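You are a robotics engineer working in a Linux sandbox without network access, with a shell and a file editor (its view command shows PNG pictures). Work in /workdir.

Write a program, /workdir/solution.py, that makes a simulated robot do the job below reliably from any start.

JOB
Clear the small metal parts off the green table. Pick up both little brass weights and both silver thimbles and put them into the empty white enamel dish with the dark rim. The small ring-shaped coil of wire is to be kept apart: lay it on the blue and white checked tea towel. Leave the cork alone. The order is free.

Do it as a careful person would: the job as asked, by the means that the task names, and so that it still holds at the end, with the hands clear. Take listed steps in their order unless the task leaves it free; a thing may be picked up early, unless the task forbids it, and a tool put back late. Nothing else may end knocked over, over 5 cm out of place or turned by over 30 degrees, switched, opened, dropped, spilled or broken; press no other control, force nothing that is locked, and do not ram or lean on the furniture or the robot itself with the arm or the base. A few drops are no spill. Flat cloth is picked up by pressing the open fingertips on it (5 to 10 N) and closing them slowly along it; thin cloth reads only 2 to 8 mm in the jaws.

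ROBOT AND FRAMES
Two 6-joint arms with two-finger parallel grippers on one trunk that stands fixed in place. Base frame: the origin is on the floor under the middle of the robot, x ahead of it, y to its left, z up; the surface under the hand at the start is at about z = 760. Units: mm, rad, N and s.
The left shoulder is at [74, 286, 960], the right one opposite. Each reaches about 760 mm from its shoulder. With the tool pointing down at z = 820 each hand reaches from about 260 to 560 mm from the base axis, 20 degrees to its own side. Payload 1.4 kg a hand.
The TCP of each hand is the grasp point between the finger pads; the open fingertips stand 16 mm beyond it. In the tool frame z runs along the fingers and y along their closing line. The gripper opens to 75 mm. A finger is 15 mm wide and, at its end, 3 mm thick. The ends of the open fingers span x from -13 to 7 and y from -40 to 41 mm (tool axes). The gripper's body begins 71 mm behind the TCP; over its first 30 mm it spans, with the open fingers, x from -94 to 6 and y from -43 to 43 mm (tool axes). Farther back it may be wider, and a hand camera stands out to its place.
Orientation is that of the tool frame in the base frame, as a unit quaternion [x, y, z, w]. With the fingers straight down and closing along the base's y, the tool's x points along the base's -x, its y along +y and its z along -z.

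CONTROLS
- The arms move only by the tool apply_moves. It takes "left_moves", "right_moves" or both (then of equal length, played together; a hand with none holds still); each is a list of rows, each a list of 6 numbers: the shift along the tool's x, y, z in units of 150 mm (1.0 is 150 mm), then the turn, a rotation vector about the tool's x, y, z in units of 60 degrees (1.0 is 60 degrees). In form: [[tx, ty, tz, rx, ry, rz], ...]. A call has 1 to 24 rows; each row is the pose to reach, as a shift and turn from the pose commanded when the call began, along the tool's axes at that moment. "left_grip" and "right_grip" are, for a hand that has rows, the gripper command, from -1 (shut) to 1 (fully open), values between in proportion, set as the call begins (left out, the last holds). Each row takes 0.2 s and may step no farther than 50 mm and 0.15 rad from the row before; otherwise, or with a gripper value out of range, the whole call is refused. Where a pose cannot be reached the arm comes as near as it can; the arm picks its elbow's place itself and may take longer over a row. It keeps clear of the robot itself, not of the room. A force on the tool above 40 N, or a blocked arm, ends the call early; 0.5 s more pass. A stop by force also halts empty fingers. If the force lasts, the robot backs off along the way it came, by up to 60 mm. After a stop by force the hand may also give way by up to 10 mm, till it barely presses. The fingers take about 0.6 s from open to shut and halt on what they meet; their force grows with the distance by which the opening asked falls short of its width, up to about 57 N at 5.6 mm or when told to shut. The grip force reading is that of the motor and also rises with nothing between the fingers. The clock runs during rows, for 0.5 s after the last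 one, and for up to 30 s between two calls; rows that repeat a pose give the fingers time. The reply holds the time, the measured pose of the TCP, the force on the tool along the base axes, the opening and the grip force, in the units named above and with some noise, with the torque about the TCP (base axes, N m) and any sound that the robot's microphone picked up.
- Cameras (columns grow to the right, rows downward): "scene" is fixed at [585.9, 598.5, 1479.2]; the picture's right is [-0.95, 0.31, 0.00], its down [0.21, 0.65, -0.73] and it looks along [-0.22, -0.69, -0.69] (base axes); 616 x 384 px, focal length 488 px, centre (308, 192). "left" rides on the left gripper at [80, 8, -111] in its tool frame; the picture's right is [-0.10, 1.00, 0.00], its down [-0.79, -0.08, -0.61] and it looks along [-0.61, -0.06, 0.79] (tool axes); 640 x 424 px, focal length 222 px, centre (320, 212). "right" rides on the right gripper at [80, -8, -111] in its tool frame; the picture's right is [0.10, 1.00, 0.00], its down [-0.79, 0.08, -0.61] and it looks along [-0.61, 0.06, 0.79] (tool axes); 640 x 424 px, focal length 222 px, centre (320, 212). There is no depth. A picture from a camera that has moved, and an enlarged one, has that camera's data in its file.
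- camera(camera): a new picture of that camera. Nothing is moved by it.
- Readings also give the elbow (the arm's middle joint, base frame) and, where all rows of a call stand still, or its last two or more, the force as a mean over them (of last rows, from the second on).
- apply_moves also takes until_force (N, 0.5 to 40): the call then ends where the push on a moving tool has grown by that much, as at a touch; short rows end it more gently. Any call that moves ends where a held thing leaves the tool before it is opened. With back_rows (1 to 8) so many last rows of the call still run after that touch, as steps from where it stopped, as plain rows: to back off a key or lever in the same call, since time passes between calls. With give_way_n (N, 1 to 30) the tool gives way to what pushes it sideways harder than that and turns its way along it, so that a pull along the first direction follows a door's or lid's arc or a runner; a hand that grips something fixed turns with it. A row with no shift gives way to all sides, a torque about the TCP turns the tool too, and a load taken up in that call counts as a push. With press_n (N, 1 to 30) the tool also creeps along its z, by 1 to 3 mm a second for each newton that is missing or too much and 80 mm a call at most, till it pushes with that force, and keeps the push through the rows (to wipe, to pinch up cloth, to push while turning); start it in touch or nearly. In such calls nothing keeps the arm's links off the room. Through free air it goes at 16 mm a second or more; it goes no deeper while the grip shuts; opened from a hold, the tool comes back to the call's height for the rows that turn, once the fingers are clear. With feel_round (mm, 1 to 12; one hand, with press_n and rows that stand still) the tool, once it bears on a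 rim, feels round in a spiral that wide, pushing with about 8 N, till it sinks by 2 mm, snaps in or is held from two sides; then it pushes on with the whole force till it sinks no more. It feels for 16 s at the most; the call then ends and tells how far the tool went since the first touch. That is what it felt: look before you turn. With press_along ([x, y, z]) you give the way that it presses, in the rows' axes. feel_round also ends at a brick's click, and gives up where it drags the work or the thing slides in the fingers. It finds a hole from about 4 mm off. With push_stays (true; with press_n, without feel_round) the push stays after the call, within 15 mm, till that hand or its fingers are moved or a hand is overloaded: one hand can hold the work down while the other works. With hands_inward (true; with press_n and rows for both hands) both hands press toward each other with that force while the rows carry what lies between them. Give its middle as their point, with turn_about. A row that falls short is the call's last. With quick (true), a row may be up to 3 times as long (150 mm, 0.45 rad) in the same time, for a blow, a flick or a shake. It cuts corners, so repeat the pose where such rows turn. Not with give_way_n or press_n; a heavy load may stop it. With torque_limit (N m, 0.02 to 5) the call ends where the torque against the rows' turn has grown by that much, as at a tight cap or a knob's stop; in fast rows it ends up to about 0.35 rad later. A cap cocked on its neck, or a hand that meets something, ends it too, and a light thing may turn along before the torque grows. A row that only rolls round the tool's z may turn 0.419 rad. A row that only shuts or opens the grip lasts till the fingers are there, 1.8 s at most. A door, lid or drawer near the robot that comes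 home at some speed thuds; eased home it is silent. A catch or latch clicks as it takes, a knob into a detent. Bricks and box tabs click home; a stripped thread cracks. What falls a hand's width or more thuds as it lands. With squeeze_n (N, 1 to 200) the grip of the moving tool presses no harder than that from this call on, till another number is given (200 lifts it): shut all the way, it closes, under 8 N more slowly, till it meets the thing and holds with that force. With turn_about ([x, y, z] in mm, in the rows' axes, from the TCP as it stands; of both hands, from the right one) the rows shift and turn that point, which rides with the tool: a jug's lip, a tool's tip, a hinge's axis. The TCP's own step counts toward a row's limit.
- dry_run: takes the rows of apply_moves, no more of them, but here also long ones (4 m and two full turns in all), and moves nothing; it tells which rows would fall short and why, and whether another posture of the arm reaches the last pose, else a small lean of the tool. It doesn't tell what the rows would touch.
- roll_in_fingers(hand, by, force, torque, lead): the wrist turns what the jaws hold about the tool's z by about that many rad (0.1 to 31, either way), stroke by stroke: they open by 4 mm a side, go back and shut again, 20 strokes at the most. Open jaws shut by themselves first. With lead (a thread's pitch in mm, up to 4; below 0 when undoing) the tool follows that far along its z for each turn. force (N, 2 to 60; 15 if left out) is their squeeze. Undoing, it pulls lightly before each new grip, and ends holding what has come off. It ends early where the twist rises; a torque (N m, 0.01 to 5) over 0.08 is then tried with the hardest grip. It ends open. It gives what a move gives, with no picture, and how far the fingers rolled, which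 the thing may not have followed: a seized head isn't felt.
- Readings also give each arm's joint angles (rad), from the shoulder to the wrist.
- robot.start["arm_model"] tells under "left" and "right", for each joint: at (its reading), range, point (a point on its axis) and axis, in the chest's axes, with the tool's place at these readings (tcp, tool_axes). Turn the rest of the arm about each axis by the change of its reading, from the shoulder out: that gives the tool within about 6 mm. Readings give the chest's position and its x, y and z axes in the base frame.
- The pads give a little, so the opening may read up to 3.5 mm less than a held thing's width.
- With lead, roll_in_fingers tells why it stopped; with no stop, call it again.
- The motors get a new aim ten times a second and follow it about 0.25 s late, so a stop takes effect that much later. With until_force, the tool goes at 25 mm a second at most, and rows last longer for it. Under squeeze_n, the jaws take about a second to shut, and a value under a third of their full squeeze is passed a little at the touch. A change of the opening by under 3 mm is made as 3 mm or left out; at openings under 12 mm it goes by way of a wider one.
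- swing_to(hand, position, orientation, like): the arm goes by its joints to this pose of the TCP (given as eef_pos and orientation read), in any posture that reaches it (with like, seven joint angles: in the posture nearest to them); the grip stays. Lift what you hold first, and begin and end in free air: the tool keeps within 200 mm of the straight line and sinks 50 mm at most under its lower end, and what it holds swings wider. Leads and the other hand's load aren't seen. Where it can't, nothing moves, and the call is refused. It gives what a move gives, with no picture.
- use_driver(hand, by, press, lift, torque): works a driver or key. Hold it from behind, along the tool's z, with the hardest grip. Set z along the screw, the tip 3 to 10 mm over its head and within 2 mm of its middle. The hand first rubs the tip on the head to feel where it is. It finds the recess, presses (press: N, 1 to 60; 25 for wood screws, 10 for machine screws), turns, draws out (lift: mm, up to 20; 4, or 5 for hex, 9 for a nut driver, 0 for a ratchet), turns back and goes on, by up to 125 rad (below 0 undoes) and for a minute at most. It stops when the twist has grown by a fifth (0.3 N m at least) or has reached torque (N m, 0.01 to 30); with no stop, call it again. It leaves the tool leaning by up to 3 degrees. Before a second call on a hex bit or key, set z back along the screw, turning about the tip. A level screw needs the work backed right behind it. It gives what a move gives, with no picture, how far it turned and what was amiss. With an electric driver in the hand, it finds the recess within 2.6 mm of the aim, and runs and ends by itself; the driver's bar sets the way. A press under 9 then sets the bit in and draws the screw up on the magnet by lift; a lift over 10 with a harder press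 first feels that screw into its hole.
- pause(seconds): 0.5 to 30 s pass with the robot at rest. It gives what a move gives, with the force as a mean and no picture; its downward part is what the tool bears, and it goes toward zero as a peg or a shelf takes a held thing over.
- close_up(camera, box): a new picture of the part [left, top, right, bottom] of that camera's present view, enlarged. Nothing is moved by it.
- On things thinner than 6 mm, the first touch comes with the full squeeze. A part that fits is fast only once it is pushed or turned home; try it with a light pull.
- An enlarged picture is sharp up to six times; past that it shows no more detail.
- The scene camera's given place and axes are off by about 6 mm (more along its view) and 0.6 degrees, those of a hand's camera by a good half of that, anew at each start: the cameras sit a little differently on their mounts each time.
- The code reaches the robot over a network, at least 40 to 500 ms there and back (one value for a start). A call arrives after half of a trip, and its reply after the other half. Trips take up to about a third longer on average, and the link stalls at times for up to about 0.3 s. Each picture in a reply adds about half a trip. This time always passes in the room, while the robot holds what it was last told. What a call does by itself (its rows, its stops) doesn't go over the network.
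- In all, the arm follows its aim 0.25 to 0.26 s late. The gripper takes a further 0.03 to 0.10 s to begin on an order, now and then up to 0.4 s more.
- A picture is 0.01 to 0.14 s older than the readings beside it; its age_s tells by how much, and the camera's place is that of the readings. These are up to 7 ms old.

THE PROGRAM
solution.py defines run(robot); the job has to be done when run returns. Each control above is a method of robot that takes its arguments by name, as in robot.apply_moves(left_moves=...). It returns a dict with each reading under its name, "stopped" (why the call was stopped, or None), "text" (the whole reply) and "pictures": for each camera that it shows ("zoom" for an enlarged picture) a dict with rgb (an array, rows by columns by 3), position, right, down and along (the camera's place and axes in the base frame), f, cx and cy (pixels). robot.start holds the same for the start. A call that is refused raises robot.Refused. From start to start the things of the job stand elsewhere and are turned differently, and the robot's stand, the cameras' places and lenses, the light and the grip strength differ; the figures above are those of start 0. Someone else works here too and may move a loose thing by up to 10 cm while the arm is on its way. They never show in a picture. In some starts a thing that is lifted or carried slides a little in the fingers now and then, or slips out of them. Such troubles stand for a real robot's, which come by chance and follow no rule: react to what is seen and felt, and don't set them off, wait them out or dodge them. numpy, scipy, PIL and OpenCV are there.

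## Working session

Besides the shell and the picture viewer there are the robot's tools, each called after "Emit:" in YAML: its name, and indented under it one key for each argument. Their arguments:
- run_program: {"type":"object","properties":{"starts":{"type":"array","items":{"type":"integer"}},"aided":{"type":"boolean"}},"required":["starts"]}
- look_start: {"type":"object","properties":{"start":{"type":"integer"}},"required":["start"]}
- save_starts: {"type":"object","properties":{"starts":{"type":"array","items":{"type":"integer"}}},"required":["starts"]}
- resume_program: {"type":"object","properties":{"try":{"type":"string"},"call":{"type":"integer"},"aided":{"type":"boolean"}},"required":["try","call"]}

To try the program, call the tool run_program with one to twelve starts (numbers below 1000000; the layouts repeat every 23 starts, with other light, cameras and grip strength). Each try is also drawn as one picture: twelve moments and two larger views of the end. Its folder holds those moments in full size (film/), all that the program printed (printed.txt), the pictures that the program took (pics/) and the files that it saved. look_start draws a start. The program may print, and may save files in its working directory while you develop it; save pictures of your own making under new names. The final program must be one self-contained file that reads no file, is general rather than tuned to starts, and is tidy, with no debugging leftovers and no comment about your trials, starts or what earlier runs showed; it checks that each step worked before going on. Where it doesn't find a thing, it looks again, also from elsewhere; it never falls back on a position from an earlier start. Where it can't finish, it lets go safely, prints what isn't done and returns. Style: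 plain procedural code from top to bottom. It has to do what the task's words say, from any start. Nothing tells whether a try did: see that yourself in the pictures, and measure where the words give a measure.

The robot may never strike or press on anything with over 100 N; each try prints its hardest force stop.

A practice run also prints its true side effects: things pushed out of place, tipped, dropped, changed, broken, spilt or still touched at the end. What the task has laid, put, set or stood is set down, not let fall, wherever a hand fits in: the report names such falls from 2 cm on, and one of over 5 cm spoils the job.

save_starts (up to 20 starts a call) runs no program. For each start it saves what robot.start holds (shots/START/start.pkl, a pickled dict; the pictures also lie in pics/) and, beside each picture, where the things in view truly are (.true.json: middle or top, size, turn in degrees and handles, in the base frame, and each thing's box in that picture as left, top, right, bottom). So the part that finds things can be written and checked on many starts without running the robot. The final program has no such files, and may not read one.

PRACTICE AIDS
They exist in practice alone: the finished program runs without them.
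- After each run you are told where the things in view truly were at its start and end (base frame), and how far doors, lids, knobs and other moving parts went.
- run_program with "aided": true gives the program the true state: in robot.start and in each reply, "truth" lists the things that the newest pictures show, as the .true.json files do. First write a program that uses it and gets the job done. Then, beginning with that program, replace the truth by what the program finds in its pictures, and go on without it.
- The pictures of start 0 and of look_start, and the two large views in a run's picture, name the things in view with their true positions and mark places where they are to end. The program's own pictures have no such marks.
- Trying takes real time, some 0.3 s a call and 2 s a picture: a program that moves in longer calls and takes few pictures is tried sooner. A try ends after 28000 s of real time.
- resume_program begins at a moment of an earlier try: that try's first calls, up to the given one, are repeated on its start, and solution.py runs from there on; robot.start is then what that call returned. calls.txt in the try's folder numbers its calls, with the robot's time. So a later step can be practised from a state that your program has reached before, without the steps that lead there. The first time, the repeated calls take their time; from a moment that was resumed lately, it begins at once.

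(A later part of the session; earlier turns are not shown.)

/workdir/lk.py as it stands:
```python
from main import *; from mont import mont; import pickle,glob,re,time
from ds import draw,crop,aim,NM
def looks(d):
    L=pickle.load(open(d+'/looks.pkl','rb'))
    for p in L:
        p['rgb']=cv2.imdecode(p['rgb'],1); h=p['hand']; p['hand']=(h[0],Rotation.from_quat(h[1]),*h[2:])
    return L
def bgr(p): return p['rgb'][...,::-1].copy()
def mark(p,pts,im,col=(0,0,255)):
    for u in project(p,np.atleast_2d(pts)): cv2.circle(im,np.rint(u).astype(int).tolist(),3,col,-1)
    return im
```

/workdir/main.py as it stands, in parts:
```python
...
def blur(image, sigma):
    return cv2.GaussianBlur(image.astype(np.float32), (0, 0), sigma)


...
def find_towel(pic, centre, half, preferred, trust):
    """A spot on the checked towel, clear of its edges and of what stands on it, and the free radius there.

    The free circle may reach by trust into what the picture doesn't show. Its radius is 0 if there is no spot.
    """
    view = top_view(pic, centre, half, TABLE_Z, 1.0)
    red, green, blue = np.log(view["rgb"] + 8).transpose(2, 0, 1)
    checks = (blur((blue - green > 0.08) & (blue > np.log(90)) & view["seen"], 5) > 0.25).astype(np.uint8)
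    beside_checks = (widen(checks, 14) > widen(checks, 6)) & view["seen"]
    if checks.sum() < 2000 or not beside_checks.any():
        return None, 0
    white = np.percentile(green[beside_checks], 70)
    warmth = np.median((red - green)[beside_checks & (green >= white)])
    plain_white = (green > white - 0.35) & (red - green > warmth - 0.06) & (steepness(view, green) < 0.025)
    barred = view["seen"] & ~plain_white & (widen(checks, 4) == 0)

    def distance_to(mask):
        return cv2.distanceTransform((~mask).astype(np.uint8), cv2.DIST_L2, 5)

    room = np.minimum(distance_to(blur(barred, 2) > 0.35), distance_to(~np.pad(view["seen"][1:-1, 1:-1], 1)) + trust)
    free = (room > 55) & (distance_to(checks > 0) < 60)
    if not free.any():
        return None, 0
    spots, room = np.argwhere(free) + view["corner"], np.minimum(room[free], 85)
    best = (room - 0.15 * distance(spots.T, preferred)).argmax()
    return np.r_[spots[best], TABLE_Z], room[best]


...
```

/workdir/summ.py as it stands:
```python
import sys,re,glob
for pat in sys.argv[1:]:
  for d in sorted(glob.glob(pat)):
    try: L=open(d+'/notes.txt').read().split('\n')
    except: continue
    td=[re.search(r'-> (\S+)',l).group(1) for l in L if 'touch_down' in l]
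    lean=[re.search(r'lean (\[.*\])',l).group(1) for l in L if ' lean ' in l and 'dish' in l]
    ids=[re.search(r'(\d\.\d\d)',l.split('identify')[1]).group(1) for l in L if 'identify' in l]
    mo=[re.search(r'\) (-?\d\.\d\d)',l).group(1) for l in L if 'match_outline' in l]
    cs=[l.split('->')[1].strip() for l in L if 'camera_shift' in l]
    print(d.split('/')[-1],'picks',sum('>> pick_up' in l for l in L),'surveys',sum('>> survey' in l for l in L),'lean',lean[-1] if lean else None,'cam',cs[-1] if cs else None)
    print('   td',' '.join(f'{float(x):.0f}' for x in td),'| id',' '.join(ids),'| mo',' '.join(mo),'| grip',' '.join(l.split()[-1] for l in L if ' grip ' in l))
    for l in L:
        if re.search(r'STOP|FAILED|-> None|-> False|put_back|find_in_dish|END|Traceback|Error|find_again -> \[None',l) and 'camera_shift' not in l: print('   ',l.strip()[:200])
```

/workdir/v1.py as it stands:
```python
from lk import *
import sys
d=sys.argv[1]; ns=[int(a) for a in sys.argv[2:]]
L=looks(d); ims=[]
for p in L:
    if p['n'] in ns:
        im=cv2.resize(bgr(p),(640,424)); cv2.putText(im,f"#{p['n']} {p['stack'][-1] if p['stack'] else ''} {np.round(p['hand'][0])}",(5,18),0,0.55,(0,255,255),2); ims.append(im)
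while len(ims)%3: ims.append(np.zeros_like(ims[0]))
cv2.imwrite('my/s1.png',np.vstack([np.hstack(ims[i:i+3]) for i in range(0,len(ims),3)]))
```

Emit:
run_program:
  starts: [47,48,50,52,53,54,55,56,57]

```text
start 47: the program ran to its end; ended at 335 s after 251 calls; force stops 0; side effects: none; picture: runs/018_start47/film.png
truly, at the start (base frame, mm): coil of wire middle [362.0, -89.0, 765.0], turned 80.0 degrees; tea towel middle [449.0, 209.0, 761.0], its own corners [[325.0, 445.0, 761.0], [276.0, 25.0, 761.0], [567.0, -18.0, 767.0], [618.0, 399.0, 761.0]], 100% lying open; thimble middle [270.0, -276.0, 770.0], turned 39.0 degrees; nut dish middle [580.0, -171.0, 781.0], turned -5.0 degrees; thimble middle [388.0, -261.0, 770.0], turned -46.0 degrees; fifty gram weight middle [299.0, -72.0, 773.0], turned -95.0 degrees; twenty gram weight middle [349.0, -212.0, 770.0], turned 134.0 degrees; coffee cup middle [525.0, -459.0, 790.0], turned -120.0 degrees; saucer middle [530.0, -450.0, 769.0], turned -103.0 degrees; coffee pot middle [678.0, -350.0, 810.0], turned -10.0 degrees
truly, at the end (base frame, mm): coil of wire middle [369.0, 101.0, 765.0], turned 97.0 degrees; tea towel middle [448.0, 210.0, 761.0], its own corners [[325.0, 445.0, 761.0], [271.0, 32.0, 761.0], [561.0, -19.0, 761.0], [618.0, 399.0, 761.0]], 100% lying open; thimble middle [558.0, -150.0, 774.0], turned 17.0 degrees; nut dish middle [576.0, -165.0, 781.0], turned -10.0 degrees; thimble middle [585.0, -144.0, 774.0], turned -42.0 degrees; fifty gram weight middle [595.0, -182.0, 777.0], turned -144.0 degrees; twenty gram weight middle [565.0, -186.0, 774.0], turned 124.0 degrees; coffee pot middle [678.0, -350.0, 810.0], turned -10.0 degrees; cork middle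 [730.0, -100.0, 777.0], turned -90.0 degrees; coffee pot middle [808.0, -220.0, 816.0], turned 10.0 degrees; coffee cup middle [525.0, -459.0, 790.0], turned -120.0 degrees; saucer middle [530.0, -450.0, 769.0], turned -103.0 degrees; coffee cup middle [525.0, -599.0, 790.0], turned -120.0 degrees; saucer middle [530.0, -590.0, 769.0], turned -98.0 degrees

start 48: the program ran to its end; ended at 344 s after 236 calls; force stops 0; side effects: none; picture: runs/018_start48/film.png
truly, at the start (base frame, mm): coil of wire middle [420.0, -85.0, 765.0], turned 61.0 degrees; tea towel middle [499.0, 209.0, 761.0], its own corners [[375.0, 445.0, 761.0], [326.0, 25.0, 761.0], [617.0, -18.0, 767.0], [668.0, 399.0, 761.0]], 100% lying open; thimble middle [289.0, -127.0, 770.0], turned -115.0 degrees; nut dish middle [615.0, -170.0, 781.0], turned 151.0 degrees; thimble middle [465.0, -282.0, 770.0], turned -109.0 degrees; fifty gram weight middle [327.0, -83.0, 773.0], turned 126.0 degrees; twenty gram weight middle [431.0, -206.0, 770.0], turned -121.0 degrees; coffee cup middle [575.0, -459.0, 790.0], turned -120.0 degrees; saucer middle [580.0, -450.0, 769.0], turned -103.0 degrees; coffee pot middle [728.0, -350.0, 810.0], turned -10.0 degrees
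truly, at the end (base frame, mm): coil of wire middle [422.0, 102.0, 765.0], turned 77.0 degrees; tea towel middle [499.0, 209.0, 761.0], its own corners [[375.0, 445.0, 761.0], [324.0, 28.0, 761.0], [616.0, -20.0, 761.0], [668.0, 399.0, 761.0]], 100% lying open; thimble middle [596.0, -157.0, 774.0], turned -136.0 degrees; nut dish middle [613.0, -172.0, 781.0], turned 150.0 degrees; thimble middle [637.0, -186.0, 774.0], turned -100.0 degrees; fifty gram weight middle [608.0, -194.0, 777.0], turned 96.0 degrees; twenty gram weight middle [631.0, -146.0, 774.0], turned -121.0 degrees; coffee pot middle [728.0, -350.0, 810.0], turned -10.0 degrees; cork middle [780.0, -100.0, 777.0], turned -90.0 degrees; coffee pot middle [858.0, -220.0, 816.0], turned 10.0 degrees; coffee cup middle [575.0, -459.0, 790.0], turned -120.0 degrees; saucer middle [580.0, -450.0, 769.0], turned -103.0 degrees; coffee cup middle [575.0, -599.0, 790.0], turned -120.0 degrees; saucer middle [580.0, -590.0, 769.0], turned -98.0 degrees

start 50: the program ran to its end; ended at 703 s after 517 calls; force stops 0; side effects: none; picture: runs/018_start50/film.png
truly, at the start (base frame, mm): coil of wire middle [478.0, -55.0, 765.0], turned -101.0 degrees; tea towel middle [499.0, 209.0, 761.0], its own corners [[375.0, 445.0, 761.0], [326.0, 25.0, 761.0], [617.0, -18.0, 767.0], [668.0, 399.0, 761.0]], 100% lying open; thimble middle [424.0, -261.0, 770.0], turned 44.0 degrees; nut dish middle [616.0, -133.0, 781.0], turned -17.0 degrees; thimble middle [365.0, -186.0, 770.0], turned 16.0 degrees; fifty gram weight middle [360.0, -101.0, 773.0], turned -45.0 degrees; twenty gram weight middle [486.0, -196.0, 770.0], turned 38.0 degrees; coffee cup middle [575.0, -459.0, 790.0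], turned -120.0 degrees; saucer middle [580.0, -450.0, 769.0], turned -103.0 degrees; coffee pot middle [728.0, -350.0, 810.0], turned -10.0 degrees
truly, at the end (base frame, mm): coil of wire middle [418.0, 100.0, 765.0], turned -85.0 degrees; tea towel middle [499.0, 210.0, 761.0], its own corners [[375.0, 445.0, 761.0], [322.0, 32.0, 761.0], [613.0, -19.0, 761.0], [668.0, 399.0, 761.0]], 100% lying open; thimble middle [627.0, -112.0, 774.0], turned 57.0 degrees; nut dish middle [614.0, -135.0, 781.0], turned -16.0 degrees; thimble middle [600.0, -121.0, 774.0], turned 18.0 degrees; fifty gram weight middle [611.0, -158.0, 777.0], turned -64.0 degrees; twenty gram weight middle [641.0, -147.0, 774.0], turned 41.0 degrees; coffee pot middle [728.0, -350.0, 810.0], turned -10.0 degrees; cork middle [780.0, -100.0, 777.0], turned -90.0 degrees; coffee pot middle [858.0, -220.0, 816.0], turned 10.0 degrees; coffee cup middle [575.0, -459.0, 790.0], turned -120.0 degrees; saucer middle [580.0, -450.0, 769.0], turned -103.0 degrees

start 52: the program ran to its end; ended at 376 s after 270 calls; force stops 0; side effects: none; picture: runs/018_start52/film.png
truly, at the start (base frame, mm): coil of wire middle [425.0, -70.0, 765.0], turned -9.0 degrees; tea towel middle [499.0, 209.0, 761.0], its own corners [[375.0, 445.0, 761.0], [326.0, 25.0, 761.0], [617.0, -18.0, 767.0], [668.0, 399.0, 761.0]], 100% lying open; thimble middle [345.0, -287.0, 770.0], turned -141.0 degrees; nut dish middle [652.0, -112.0, 781.0], turned 83.0 degrees; thimble middle [580.0, -253.0, 770.0], turned 90.0 degrees; fifty gram weight middle [277.0, -3.0, 773.0], turned 4.0 degrees; twenty gram weight middle [400.0, -270.0, 770.0], turned -153.0 degrees; coffee cup middle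 [575.0, -459.0, 790.0], turned -120.0 degrees; saucer middle [580.0, -450.0, 769.0], turned -103.0 degrees; coffee pot middle [728.0, -350.0, 810.0], turned -10.0 degrees
truly, at the end (base frame, mm): coil of wire middle [421.0, 103.0, 765.0], turned 3.0 degrees; tea towel middle [499.0, 210.0, 761.0], its own corners [[375.0, 445.0, 761.0], [323.0, 31.0, 761.0], [613.0, -19.0, 761.0], [668.0, 399.0, 761.0]], 100% lying open; thimble middle [645.0, -132.0, 774.0], turned -128.0 degrees; nut dish middle [646.0, -113.0, 781.0], turned 80.0 degrees; thimble middle [674.0, -127.0, 774.0], turned 100.0 degrees; fifty gram weight middle [669.0, -87.0, 777.0], turned -25.0 degrees; twenty gram weight middle [654.0, -111.0, 774.0], turned -142.0 degrees; cork middle [780.0, -100.0, 777.0], turned -90.0 degrees; coffee pot middle [728.0, -350.0, 810.0], turned -10.0 degrees; coffee pot middle [858.0, -220.0, 816.0], turned 10.0 degrees; coffee cup middle [575.0, -459.0, 790.0], turned -120.0 degrees; saucer middle [580.0, -450.0, 769.0], turned -103.0 degrees

start 53: the program ran to its end; ended at 569 s after 426 calls; force stops 0; side effects: none; picture: runs/018_start53/film.png
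truly, at the start (base frame, mm): coil of wire middle [468.0, -5.0, 765.0], turned 95.0 degrees; tea towel middle [499.0, 259.0, 761.0], its own corners [[375.0, 495.0, 761.0], [326.0, 75.0, 761.0], [617.0, 32.0, 767.0], [668.0, 449.0, 761.0]], 100% lying open; thimble middle [417.0, -161.0, 770.0], turned 135.0 degrees; nut dish middle [650.0, -124.0, 781.0], turned -7.0 degrees; thimble middle [483.0, -246.0, 770.0], turned -76.0 degrees; fifty gram weight middle [310.0, -155.0, 773.0], turned 6.0 degrees; twenty gram weight middle [284.0, -121.0, 770.0], turned 50.0 degrees; coffee cup middle [575.0, -409.0, 790.0], turned -120.0 degrees; saucer middle [580.0, -400.0, 769.0], turned -103.0 degrees; coffee pot middle [728.0, -300.0, 810.0], turned -10.0 degrees; coffee cup middle [575.0, -549.0, 790.0], turned -120.0 degrees; saucer middle [580.0, -540.0, 769.0], turned -98.0 degrees
truly, at the end (base frame, mm): coil of wire middle [423.0, 162.0, 765.0], turned 111.0 degrees; tea towel middle [499.0, 260.0, 761.0], its own corners [[375.0, 495.0, 761.0], [324.0, 83.0, 761.0], [613.0, 31.0, 761.0], [668.0, 449.0, 761.0]], 100% lying open; thimble middle [669.0, -104.0, 774.0], turned 136.0 degrees; nut dish middle [645.0, -128.0, 781.0], turned -11.0 degrees; thimble middle [675.0, -138.0, 774.0], turned -70.0 degrees; fifty gram weight middle [663.0, -124.0, 777.0], turned 42.0 degrees; twenty gram weight middle [647.0, -151.0, 774.0], turned -2.0 degrees; coffee pot middle [728.0, -300.0, 810.0], turned -10.0 degrees; cork middle [780.0, -50.0, 777.0], turned -90.0 degrees; coffee pot middle [858.0, -170.0, 816.0], turned 10.0 degrees; coffee cup middle [575.0, -409.0, 790.0], turned -120.0 degrees; saucer middle [580.0, -400.0, 769.0], turned -103.0 degrees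; coffee cup middle [575.0, -549.0, 790.0], turned -120.0 degrees; saucer middle [580.0, -540.0, 769.0], turned -98.0 degrees

start 54: the program ran to its end; ended at 804 s after 582 calls; force stops 0; side effects: none; picture: runs/018_start54/film.png
truly, at the start (base frame, mm): coil of wire middle [454.0, -140.0, 765.0], turned 17.0 degrees; tea towel middle [499.0, 159.0, 761.0], its own corners [[375.0, 395.0, 761.0], [326.0, -25.0, 761.0], [617.0, -68.0, 767.0], [668.0, 349.0, 761.0]], 100% lying open; thimble middle [400.0, -199.0, 770.0], turned -96.0 degrees; nut dish middle [609.0, -235.0, 781.0], turned 167.0 degrees; thimble middle [420.0, -316.0, 770.0], turned 134.0 degrees; fifty gram weight middle [294.0, -214.0, 773.0], turned -146.0 degrees; twenty gram weight middle [313.0, -147.0, 770.0], turned 159.0 degrees; coffee cup middle [575.0, -508.0, 790.0], turned -120.0 degrees; saucer middle [580.0, -500.0, 769.0], turned -103.0 degrees
truly, at the end (base frame, mm): coil of wire middle [453.0, -134.0, 765.0], turned 17.0 degrees; tea towel middle [499.0, 159.0, 761.0], its own corners [[375.0, 395.0, 761.0], [325.0, -25.0, 761.0], [617.0, -70.0, 761.0], [668.0, 349.0, 761.0]], 100% lying open; thimble middle [619.0, -210.0, 774.0], turned -109.0 degrees; nut dish middle [606.0, -231.0, 781.0], turned 165.0 degrees; thimble middle [623.0, -248.0, 774.0], turned 136.0 degrees; fifty gram weight middle [590.0, -213.0, 777.0], turned -158.0 degrees; twenty gram weight middle [595.0, -252.0, 774.0], turned 131.0 degrees; coffee pot middle [728.0, -400.0, 810.0], turned -10.0 degrees; cork middle [780.0, -150.0, 777.0], turned -90.0 degrees; coffee cup middle [575.0, -508.0, 790.0], turned -120.0 degrees; saucer middle [580.0, -500.0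, 769.0], turned -103.0 degrees; coffee pot middle [858.0, -270.0, 816.0], turned 10.0 degrees
Not done: the coil not seen on the towel

start 55: the program ran to its end; ended at 389 s after 305 calls; force stops 0; side effects: none; picture: runs/018_start55/film.png
truly, at the start (base frame, mm): coil of wire middle [460.0, -138.0, 765.0], turned 13.0 degrees; tea towel middle [499.0, 209.0, 761.0], its own corners [[375.0, 445.0, 761.0], [326.0, 25.0, 761.0], [617.0, -18.0, 767.0], [668.0, 399.0, 761.0]], 100% lying open; thimble middle [291.0, -221.0, 770.0], turned -26.0 degrees; nut dish middle [604.0, -113.0, 781.0], turned 81.0 degrees; thimble middle [613.0, -223.0, 770.0], turned -11.0 degrees; fifty gram weight middle [349.0, -208.0, 773.0], turned -24.0 degrees; twenty gram weight middle [296.0, -254.0, 770.0], turned -74.0 degrees; coffee cup middle [575.0, -459.0, 790.0], turned -120.0 degrees; saucer middle [580.0, -450.0, 769.0], turned -103.0 degrees; coffee pot middle [728.0, -350.0, 810.0], turned -10.0 degrees
truly, at the end (base frame, mm): coil of wire middle [423.0, 111.0, 765.0], turned 34.0 degrees; tea towel middle [499.0, 210.0, 761.0], its own corners [[375.0, 445.0, 761.0], [323.0, 33.0, 761.0], [614.0, -20.0, 761.0], [668.0, 399.0, 761.0]], 100% lying open; thimble middle [608.0, -108.0, 774.0], turned -103.0 degrees; nut dish middle [602.0, -111.0, 781.0], turned 80.0 degrees; thimble middle [632.0, -120.0, 774.0], turned -59.0 degrees; fifty gram weight middle [622.0, -84.0, 777.0], turned -25.0 degrees; twenty gram weight middle [598.0, -131.0, 774.0], turned -49.0 degrees; cork middle [780.0, -100.0, 777.0], turned -90.0 degrees; coffee pot middle [728.0, -350.0, 810.0], turned -10.0 degrees; coffee pot middle [858.0,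 -220.0, 816.0], turned 10.0 degrees; coffee cup middle [575.0, -459.0, 790.0], turned -120.0 degrees; saucer middle [580.0, -450.0, 769.0], turned -103.0 degrees

start 56: the program ran to its end; ended at 306 s after 233 calls; force stops 0; side effects: none; picture: runs/018_start56/film.png
truly, at the start (base frame, mm): coil of wire middle [418.0, -124.0, 765.0], turned 33.0 degrees; tea towel middle [499.0, 159.0, 761.0], its own corners [[375.0, 395.0, 761.0], [326.0, -25.0, 761.0], [617.0, -68.0, 767.0], [668.0, 349.0, 761.0]], 100% lying open; thimble middle [344.0, -310.0, 770.0], turned 14.0 degrees; nut dish middle [603.0, -202.0, 781.0], turned -101.0 degrees; thimble middle [366.0, -226.0, 770.0], turned -115.0 degrees; fifty gram weight middle [439.0, -198.0, 773.0], turned 174.0 degrees; twenty gram weight middle [354.0, -270.0, 770.0], turned 59.0 degrees; coffee cup middle [575.0, -509.0, 790.0], turned -120.0 degrees; saucer middle [580.0, -500.0, 769.0], turned -103.0 degrees; coffee pot middle [728.0, -400.0, 810.0], turned -10.0 degrees
truly, at the end (base frame, mm): coil of wire middle [419.0, 49.0, 765.0], turned 51.0 degrees; tea towel middle [499.0, 159.0, 761.0], its own corners [[375.0, 395.0, 761.0], [325.0, -23.0, 761.0], [617.0, -70.0, 761.0], [668.0, 349.0, 761.0]], 100% lying open; thimble middle [590.0, -188.0, 774.0], turned 27.0 degrees; nut dish middle [601.0, -205.0, 781.0], turned -99.0 degrees; thimble middle [619.0, -182.0, 774.0], turned -146.0 degrees; fifty gram weight middle [623.0, -221.0, 777.0], turned 170.0 degrees; twenty gram weight middle [593.0, -226.0, 774.0], turned 19.0 degrees; coffee pot middle [728.0, -400.0, 810.0], turned -10.0 degrees; cork middle [780.0, -150.0, 777.0], turned -90.0 degrees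; coffee pot middle [858.0, -270.0, 816.0], turned 10.0 degrees; coffee cup middle [575.0, -509.0, 790.0], turned -120.0 degrees; saucer middle [580.0, -500.0, 769.0], turned -103.0 degrees

start 57: the program ran to its end; ended at 378 s after 261 calls; force stops 0; side effects: none; picture: runs/018_start57/film.png
truly, at the start (base frame, mm): coil of wire middle [375.0, -132.0, 765.0], turned -176.0 degrees; tea towel middle [449.0, 209.0, 761.0], its own corners [[325.0, 445.0, 761.0], [276.0, 25.0, 761.0], [567.0, -18.0, 767.0], [618.0, 399.0, 761.0]], 100% lying open; thimble middle [240.0, -108.0, 770.0], turned 15.0 degrees; nut dish middle [602.0, -205.0, 781.0], turned -177.0 degrees; thimble middle [420.0, -288.0, 770.0], turned -66.0 degrees; fifty gram weight middle [310.0, -186.0, 773.0], turned -138.0 degrees; twenty gram weight middle [339.0, -35.0, 770.0], turned 66.0 degrees; coffee cup middle [525.0, -459.0, 790.0], turned -120.0 degrees; saucer middle [530.0, -450.0, 769.0], turned -103.0 degrees; coffee pot middle [678.0, -350.0, 810.0], turned -10.0 degrees
truly, at the end (base frame, mm): coil of wire middle [365.0, 106.0, 765.0], turned -151.0 degrees; tea towel middle [448.0, 210.0, 761.0], its own corners [[325.0, 445.0, 761.0], [272.0, 31.0, 761.0], [562.0, -19.0, 761.0], [618.0, 399.0, 761.0]], 100% lying open; thimble middle [586.0, -188.0, 774.0], turned -19.0 degrees; nut dish middle [599.0, -204.0, 781.0], turned -178.0 degrees; thimble middle [616.0, -183.0, 774.0], turned -60.0 degrees; fifty gram weight middle [592.0, -225.0, 777.0], turned -159.0 degrees; twenty gram weight middle [622.0, -222.0, 774.0], turned 29.0 degrees; coffee pot middle [678.0, -350.0, 810.0], turned -10.0 degrees; coffee pot middle [808.0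, -220.0, 816.0], turned 10.0 degrees; cork middle [730.0, -100.0, 777.0], turned -90.0 degrees; coffee cup middle [525.0, -459.0, 790.0], turned -120.0 degrees; saucer middle [530.0, -450.0, 769.0], turned -103.0 degrees; coffee cup middle [525.0, -599.0, 790.0], turned -120.0 degrees; saucer middle [530.0, -590.0, 769.0], turned -98.0 degrees
```

```bash
cd /workdir && python summ.py 'runs/018*' | cut -c1-260 | uniq -c | cut -c5- | head -120
```

```text
  1 018_start47 picks 5 surveys 2 lean [0.5 1.1 0. ] cam (0,-2,-3)
  1    td 2 3 -1 2 -1 2 -0 2 1 6 | id 0.95 0.69 0.91 0.58 | mo 0.61 0.56 0.83 0.62 0.67 0.70 | grip 18.7 16.4 13.5 16.1 52.5
  1     #26 find_again -> [None []]
  1     #43 STOP apply_moves None ["right hand out of reach, approached as far as the arm can: row 3 (row 3: the arm would meet the robot's body; short by 0.0 mm and 0.0 rad)"]
  1     #70 update_dish -> None
  1     #251 find_in_dish -> [<large weight (593,-179) 0.93> <small weight (563,-184) 0.88> <thimble (582,-142) 0.61> <thimble (556,-149) 0.55>]
  1     #251 END clock 334.3 cpu 74 max force (14, 215, 0.95)
  1 018_start48 picks 5 surveys 2 lean [1.6 0.3 0. ] cam (-2,-1,7)
  1    td -1 2 -1 2 0 3 -0 2 -0 4 | id 0.79 0.87 0.89 0.65 | mo 0.49 0.80 0.82 0.60 0.65 0.77 | grip 16.4 13.6 18.5 16.4 52.8
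  1     #22 update_dish -> None
  1     #64 update_dish -> None
  1     #234 find_in_dish -> [<large weight (608,-194) 0.89> <small weight (631,-147) 0.85> <thimble (595,-158) 0.66> <thimble (635,-186) 0.56>]
  1     #236 END clock 344.2 cpu 67 max force (13, 91, 1.0)
  1 018_start50 picks 9 surveys 6 lean [-1.9  2.6  0. ] cam (2,-4,6)
  1    td -2 2 -2 2 -1 2 -2 2 -1 0 -1 5 -1 0 -1 0 -1 2 | id 0.84 0.65 0.84 0.46 | mo 0.83 0.55 0.83 0.54 0.63 0.63 0.63 0.63 0.65 0.64 | grip 13.5 16.3 18.8 16.3 52.4 52.4 52.4 52.4 52.4
  1     #216 >> put_back  <coil (475,-50) 0.71>
  1     #249 find_in_dish -> [<large weight (611,-154) 0.82> <small weight (642,-142) 0.71> <thimble (626,-109) 0.52> <thimble (599,-118) 0.51>]
  1     #282 STOP apply_moves None ['right hand out of reach, approached as far as the arm can: row 2 (row 2: the arm is stretched; short by 5.0 mm and 0.0 rad)']
  1     #283 STOP apply_moves None ['right hand out of reach, approached as far as the arm can: row 1 (row 1: the arm is stretched; short by 20.0 mm and 0.017 rad)']
  1     #284 STOP apply_moves None ['right hand out of reach, approached as far as the arm can: row 1 (row 1: the arm is stretched; short by 19.0 mm and 0.017 rad)']
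  1     #284 move_to FAILED (412,367,832) Y62T60 (420,324,826)
  1     #284 >> put_back  <coil (472,-52) 0.72>
  1     #319 find_in_dish -> [<large weight (610,-154) 0.81> <small weight (639,-143) 0.73> <thimble (598,-119) 0.48> <thimble (625,-109) 0.48>]
  1     #350 STOP apply_moves None ['right hand out of reach, approached as far as the arm can: row 2 (row 2: the arm is stretched; short by 12.0 mm and 0.017 rad)']
  1     #351 STOP apply_moves None ['right hand out of reach, approached as far as the arm can: row 1 (row 1: the arm is stretched; short by 15.0 mm and 0.017 rad)']
  1     #352 STOP apply_moves None ['right hand out of reach, approached as far as the arm can: row 1 (row 1: the arm is stretched; short by 18.0 mm and 0.017 rad)']
  1     #352 move_to FAILED (422,358,832) Y61T60 (420,327,822)
  1     #352 >> put_back  <coil (474,-52) 0.73>
  1     #387 find_in_dish -> [<large weight (611,-153) 0.82> <small weight (642,-142) 0.72> <thimble (598,-118) 0.51> <thimble (626,-108) 0.49>]
  1     #423 >> put_back  <coil (472,-52) 0.75>
  1     #458 find_in_dish -> [<large weight (610,-154) 0.82> <small weight (642,-142) 0.71> <thimble (599,-118) 0.50> <thimble (625,-109) 0.50>]
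  1     #514 find_in_dish -> [<large weight (610,-153) 0.83> <small weight (642,-142) 0.71> <thimble (626,-109) 0.48> <thimble (598,-118) 0.48>]
  1     #517 END clock 703.0 cpu 185 max force (17, 417, 0.78)
  1 018_start52 picks 5 surveys 2 lean [-0.3  0.7  0. ] cam (0,-1,1)
  1    td 1 0 1 3 3 3 -0 1 -1 1 2 6 | id 0.83 0.83 0.81 0.59 | mo 0.45 0.50 0.78 0.76 0.84 0.48 0.64 0.75 | grip 16.3 18.7 13.4 16.7 52.5
  1     #26 find_again -> [None []]
  1     #270 find_in_dish -> [<large weight (668,-83) 0.88> <small weight (654,-107) 0.75> <thimble (672,-124) 0.55> <thimble (643,-129) 0.51>]
  1     #270 END clock 375.2 cpu 68 max force (16, 117, 0.86)
  1 018_start53 picks 6 surveys 3 lean [0.1 0.2 0. ] cam (3,-1,-0)
  1    td -1 3 -1 1 0 1 -0 1 1 1 0 0 2 1 1 0 0 1 1 0 0 3 | id 0.82 0.62 0.73 0.82 | mo 0.52 0.63 0.78 0.85 0.66 0.67 0.63 0.63 0.66 0.65 0.65 0.68 0.63 0.64 0.64 0.65 0.75 | grip 16.4 16.4 18.6 13.4 52.7 52.7
  1     #22 update_dish -> None
  1     #242 STOP apply_moves None ['right hand out of reach, approached as far as the arm can: row 2 (row 2: the arm is stretched; short by 8.0 mm and 0.017 rad)']
  1     #243 STOP apply_moves None ['right hand out of reach, approached as far as the arm can: row 1 (row 1: the arm is stretched; short by 11.0 mm and 0.017 rad)']
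  1     #244 STOP apply_moves None ['right hand out of reach, approached as far as the arm can: row 1 (row 1: the arm is stretched; short by 24.0 mm and 0.035 rad)']
  1     #244 move_to FAILED (440,343,832) Y59T63 (436,320,832)
  1     #245 STOP apply_moves None ['right hand out of reach, approached as far as the arm can: row 1 (row 1: the arm is stretched; short by 23.0 mm and 0.035 rad)']
  1     #246 STOP apply_moves None ['right hand out of reach, approached as far as the arm can: row 1 (row 1: the arm is stretched; short by 23.0 mm and 0.035 rad)']
  1     #247 STOP apply_moves None ['right hand out of reach, approached as far as the arm can: row 1 (row 1: the arm is stretched; short by 23.0 mm and 0.035 rad)']
  1     #247 move_to FAILED (440,343,832) Y59T63 (435,321,833)
  1     #247 >> put_back  <coil (470,-0) 0.76>
  1     #281 find_in_dish -> [<large weight (664,-121) 0.89> <small weight (649,-149) 0.87> <thimble (666,-97) 0.52> <thimble (675,-135) 0.45>]
  1     #331 straddle -> False
  1     #424 find_in_dish -> [<large weight (663,-121) 0.87> <small weight (648,-149) 0.86> <thimble (666,-98) 0.57 ax[-1.  -0.3  0. ]> <thimble (674,-134) 0.45>]
  1     #426 END clock 568.6 cpu 93 max force (16, 44, 0.85)
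  1 018_start54 picks 10 surveys 6 lean [2.3 2.5 0. ] cam (-2,-3,6)
  1    td -1 1 -1 1 0 1 -0 1 -0 0 -1 1 -0 1 -0 1 -0 1 -0 1 | id 0.79 0.72 0.88 0.92 | mo 0.46 0.59 0.84 0.82 0.70 0.71 0.71 0.66 0.66 0.67 | grip 16.3 16.7 13.3 18.6 52.8 52.8 52.8 52.8 52.4 52.8
  1     #61 update_dish -> None
  1     #215 >> put_back  <coil (451,-134) 0.79>
  1     #250 find_in_dish -> [<large weight (591,-208) 0.94> <small weight (596,-247) 0.89> <thimble (623,-243) 0.71> <thimble (619,-206) 0.57>]
  1     #284 >> put_back  <coil (452,-130) 0.78>
  1     #319 find_in_dish -> [<large weight (591,-208) 0.93> <small weight (595,-247) 0.91> <thimble (623,-243) 0.72> <thimble (619,-206) 0.57>]
  1     #353 >> put_back  <coil (450,-130) 0.79>
  1     #386 find_in_dish -> [<large weight (591,-208) 0.94> <small weight (596,-247) 0.90> <thimble (623,-243) 0.68> <thimble (619,-206) 0.57>]
  1     #416 STOP apply_moves None ['right hand out of reach, approached as far as the arm can: row 4 (row 4: the arm is stretched; short by 21.0 mm and 0.052 rad)']
  1     #417 STOP apply_moves None ['right hand out of reach, approached as far as the arm can: row 1 (row 1: the arm is stretched; short by 18.0 mm and 0.052 rad)']
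  1     #418 STOP apply_moves None ['right hand out of reach, approached as far as the arm can: row 1 (row 1: the arm is stretched; short by 17.0 mm and 0.035 rad)']
  1     #418 move_to FAILED (468,325,832) Y57T60 (465,289,840)
  1     #419 STOP apply_moves None ['right hand out of reach, approached as far as the arm can: row 1 (row 1: the arm is stretched; short by 16.0 mm and 0.035 rad)']
  1     #420 STOP apply_moves None ['right hand out of reach, approached as far as the arm can: row 1 (row 1: the arm is stretched; short by 16.0 mm and 0.035 rad)']
  1     #421 STOP apply_moves None ['right hand out of reach, approached as far as the arm can: row 1 (row 1: the arm is stretched; short by 15.0 mm and 0.035 rad)']
  1     #421 move_to FAILED (468,325,832) Y57T60 (463,294,839)
  1     #421 >> put_back  <coil (448,-130) 0.78>
  1     #458 find_in_dish -> [<large weight (591,-208) 0.96> <small weight (596,-247) 0.87> <thimble (623,-243) 0.68> <thimble (619,-206) 0.55>]
  1     #491 STOP apply_moves None ['right hand out of reach, approached as far as the arm can: row 2 (row 2: the arm is stretched; short by 22.0 mm and 0.017 rad)']
  1     #492 STOP apply_moves None ['right hand out of reach, approached as far as the arm can: row 1 (row 1: the arm is stretched; short by 21.0 mm and 0.017 rad)']
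  1     #493 STOP apply_moves None ['right hand out of reach, approached as far as the arm can: row 1 (row 1: the arm is stretched; short by 20.0 mm and 0.017 rad)']
  1     #493 move_to FAILED (411,404,832) Y64T60 (434,326,845)
  1     #493 >> put_back  <coil (449,-130) 0.80>
  1     #527 find_in_dish -> [<large weight (591,-207) 0.94> <small weight (596,-247) 0.91> <thimble (623,-243) 0.69> <thimble (620,-206) 0.59>]
  1     #563 >> put_back  <coil (451,-129) 0.79>
  1     #582 END clock 803.3 cpu 168 max force (15, 562, 0.81)
  1 018_start55 picks 7 surveys 3 lean [-0.6 -0.2  0. ] cam (5,-2,-2)
  1    td 1 1 1 7 -1 5 -2 2 -1 2 -0 1 4 | id 0.82 0.83 0.65 0.82 | mo 0.44 0.49 0.45 0.85 0.42 0.85 0.67 0.64 0.79 | grip 15.1 18.7 16.4 13.7 52.6 52.7
  1     #201 update_dish -> None
  1     #222 STOP apply_moves stopped in row 7 (right hand): the held thing left the tool; the commanded pose is now the measured one ['stopped in row 7 (right hand): the held thing left the tool; the command
  1     #222 move_to FAILED (399,112,835) Y50T21 (423,6,842)
  1     #229 find_again -> [None []]
  1     #229 pick_up -> None
  1     #248 find_in_dish -> [<large weight (620,-82) 0.91> <small weight (599,-129) 0.83> <thimble (631,-117) 0.72> <thimble (606,-107) 0.52>]
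  1     #303 find_in_dish -> [<large weight (620,-81) 0.91> <small weight (598,-129) 0.83> <thimble (631,-116) 0.71> <thimble (606,-106) 0.52>]
  1     #305 END clock 388.8 cpu 100 max force (15, 28, 0.94)
  1 018_start56 picks 5 surveys 2 lean [ 0.7 -0.   0. ] cam (-2,2,7)
  1    td -1 2 -1 3 -1 2 -1 2 -0 3 | id 0.93 0.68 0.84 0.56 | mo 0.86 0.56 0.75 0.46 0.65 0.70 | grip 18.5 16.4 13.6 16.4 52.8
  1     #22 update_dish -> None
  1     #233 find_in_dish -> [<large weight (622,-219) 0.91> <small weight (591,-225) 0.87> <thimble (616,-182) 0.57> <thimble (588,-188) 0.54>]
  1     #233 END clock 305.4 cpu 65 max force (14, 203, 0.95)
  1 018_start57 picks 5 surveys 2 lean [ 1.1 -2.6  0. ] cam (4,2,-1)
  1    td 0 1 -1 3 -0 2 0 0 2 -0 3 | id 0.86 0.72 0.86 0.56 | mo 0.85 0.52 0.82 0.35 0.53 0.68 0.71 | grip 13.4 16.5 18.6 16.4 52.9
  1     #63 update_dish -> None
  1     #160 straddle -> False
  1     #258 find_in_dish -> [<large weight (591,-225) 0.86> <small weight (623,-221) 0.69> <thimble (613,-184) 0.60> <thimble (584,-188) 0.55>]
  1     #261 END clock 377.8 cpu 74 max force (14, 184, 0.98)
```

```bash
cd /workdir && for s in 50 54 53; do echo == $s; awk '/>> lay_on_towel/{c++} c>=1 && c<=2' runs/018_start$s/notes.txt | grep -E 'towel|put_back' | cut -c1-100 | head -34; done
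```

```text
== 50
#198 >> lay_on_towel  
 #201 find_towel -> [(442,176,760) 85.00]
 #203 find_towel -> [(466,279,760) 84.91]
 #207 find_towel -> [(328,214,760) 73.35]
 #212 find_towel -> [(408,101,760) 84.88]
 #216 find_towel -> [(448,200,760) 85.00]
#216 >> put_back  <coil (475,-50) 0.71>
 #236 find_towel -> [(430,94,760) 77.74]
 #240 find_towel -> [(390,83,760) 60.54]
 #244 find_towel -> [(427,94,760) 85.00]
#270 >> lay_on_towel  
 #273 find_towel -> [(413,109,760) 84.48]
 #275 find_towel -> [(443,202,760) 85.00]
 #278 find_towel -> [(435,295,760) 76.95]
 #281 find_towel -> [(415,373,760) 56.34]
#284 >> put_back  <coil (472,-52) 0.72>
 #305 find_towel -> [(430,95,760) 78.12]
 #310 find_towel -> [(456,71,760) 60.92]
 #314 find_towel -> [(428,96,760) 85.00]
== 54
#202 >> lay_on_towel  
 #205 find_towel -> [(429,129,760) 85.00]
 #207 find_towel -> [(341,28,760) 81.13]
 #210 find_towel -> [(410,123,760) 84.90]
 #213 find_towel -> [(417,36,760) 84.90]
 #215 find_towel -> [(429,123,760) 85.00]
#215 >> put_back  <coil (451,-134) 0.79>
 #236 find_towel -> [(423,73,760) 77.92]
 #241 find_towel -> [(426,50,760) 76.33]
 #245 find_towel -> [(412,47,760) 84.95]
#271 >> lay_on_towel  
 #274 find_towel -> [(431,130,760) 85.00]
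 #277 find_towel -> [(342,27,760) 82.13]
 #279 find_towel -> [(413,123,760) 85.00]
 #282 find_towel -> [(416,40,760) 84.90]
 #284 find_towel -> [(428,131,760) 82.79]
#284 >> put_back  <coil (452,-130) 0.78>
 #305 find_towel -> [(425,77,760) 76.73]
 #309 find_towel -> [(424,48,760) 75.13]
 #313 find_towel -> [(410,46,760) 83.77]
== 53
#234 >> lay_on_towel  
 #237 find_towel -> [(434,241,760) 85.00]
 #239 find_towel -> [(434,291,760) 76.91]
 #241 find_towel -> [(443,350,760) 74.33]
#247 >> put_back  <coil (470,-0) 0.76>
 #267 find_towel -> [(427,126,760) 68.32]
 #271 find_towel -> [(381,145,760) 60.73]
 #275 find_towel -> [(409,151,760) 78.95]
#387 >> lay_on_towel  
 #390 find_towel -> [(419,155,760) 85.00]
 #409 find_towel -> [None 0]
 #414 find_towel -> [(415,280,760) 73.98]
 #418 find_towel -> [None 0]
```

```bash
cd /workdir && python v1.py runs/018_start54 205 207 210 213 215 245
```

```text
(no output)
```

View /workdir/my/s1.png

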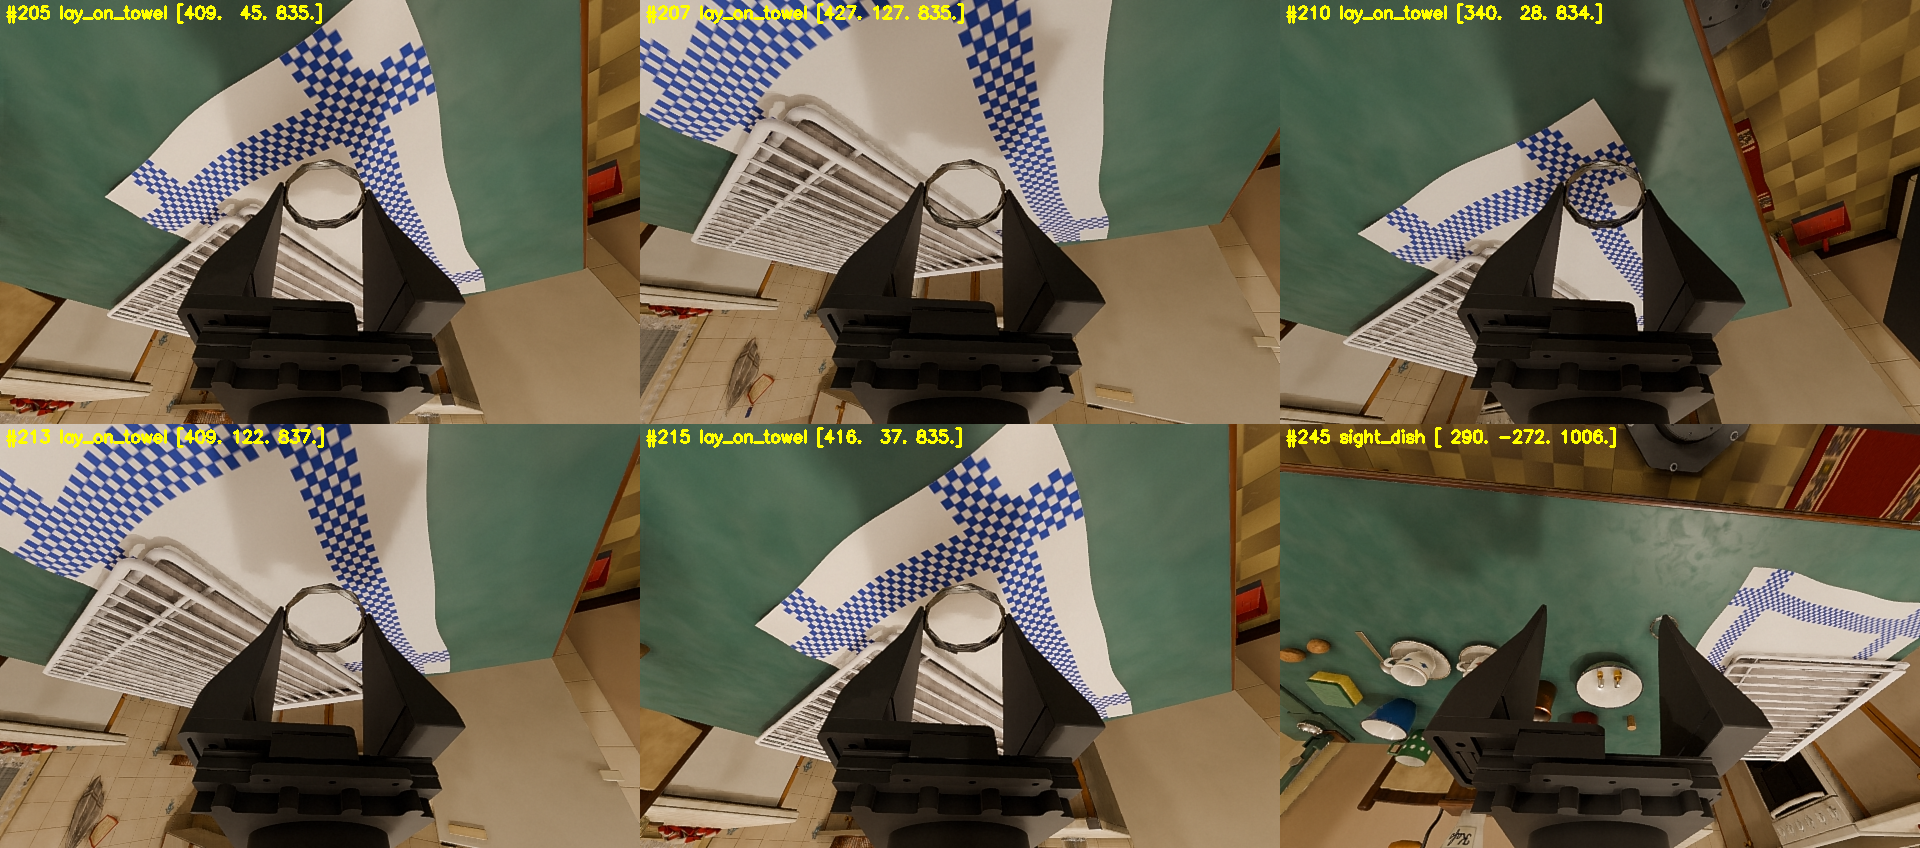

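```bash
cd /workdir && cat > t20.py <<'E'
from lk import *
import inspect,main,sys
src=inspect.getsource(main.find_towel).replace("    free = (room","    globals()['DBG']=dict(view=view,barred=barred,checks=checks,room=room,white=white,green=green,warmth=warmth,rg=red-green)\n    free = (room")
exec(src,main.__dict__)
ims=[]
for d,ns in (('runs/018_start54',(205,207,213)),('runs/018_start50',(201,203,273)),('runs/018_start53',(237,390))):
    for p in looks(d):
        if p['n'] in ns:
            spot=np.r_[p['hand'][0][:2],760]
            r=main.find_towel(p,spot,200,spot,85); D=main.DBG
            im=D['view']['rgb'][...,::-1].astype(np.uint8).copy(); im[~D['view']['seen']]//=3
            b=blur(D['barred'],2)>0.35
            im[b]=im[b]*0.6+np.array([0,0,100])
            cv2.circle(im,(200,200),3,(0,255,255),-1)
            if r[1]: cv2.circle(im,tuple(int(v) for v in (r[0][:2]-D['view']['corner'])[::-1]),int(r[1]),(0,255,0),1)
            print(d,p['n'],r,D['white'],D['green'][150:210,150:210][D['view']['seen'][150:210,150:210]].max())
            ims.append(im)
cv2.imwrite('my/s1.png',np.vstack([np.hstack(ims[:4]),np.hstack(ims[4:8])]))
E
python t20.py
```

```text
runs/018_start54 205 (array([429.4, 129.1, 760. ]), np.float32(85.0)) 5.322948 5.2576866
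runs/018_start54 207 (array([341.1,  28. , 760. ]), np.float32(81.378296)) 5.2717814 5.109357
runs/018_start54 213 (array([417. ,  36.7, 760. ]), np.float32(85.0)) 5.3028398 5.133299
runs/018_start50 201 (array([442.5, 175.9, 760. ]), np.float32(85.0)) 5.1890593 5.1741943
runs/018_start50 203 (array([466.2, 280.3, 760. ]), np.float32(85.0)) 5.324083 5.249864
runs/018_start50 273 (array([413.6, 109.3, 760. ]), np.float32(84.3938)) 5.2958245 5.2907934
runs/018_start53 237 (array([434.9, 240.2, 760. ]), np.float32(85.0)) 5.3259606 5.28439
runs/018_start53 390 (array([419.5, 154.1, 760. ]), np.float32(85.0)) 5.4618783 5.41066
```

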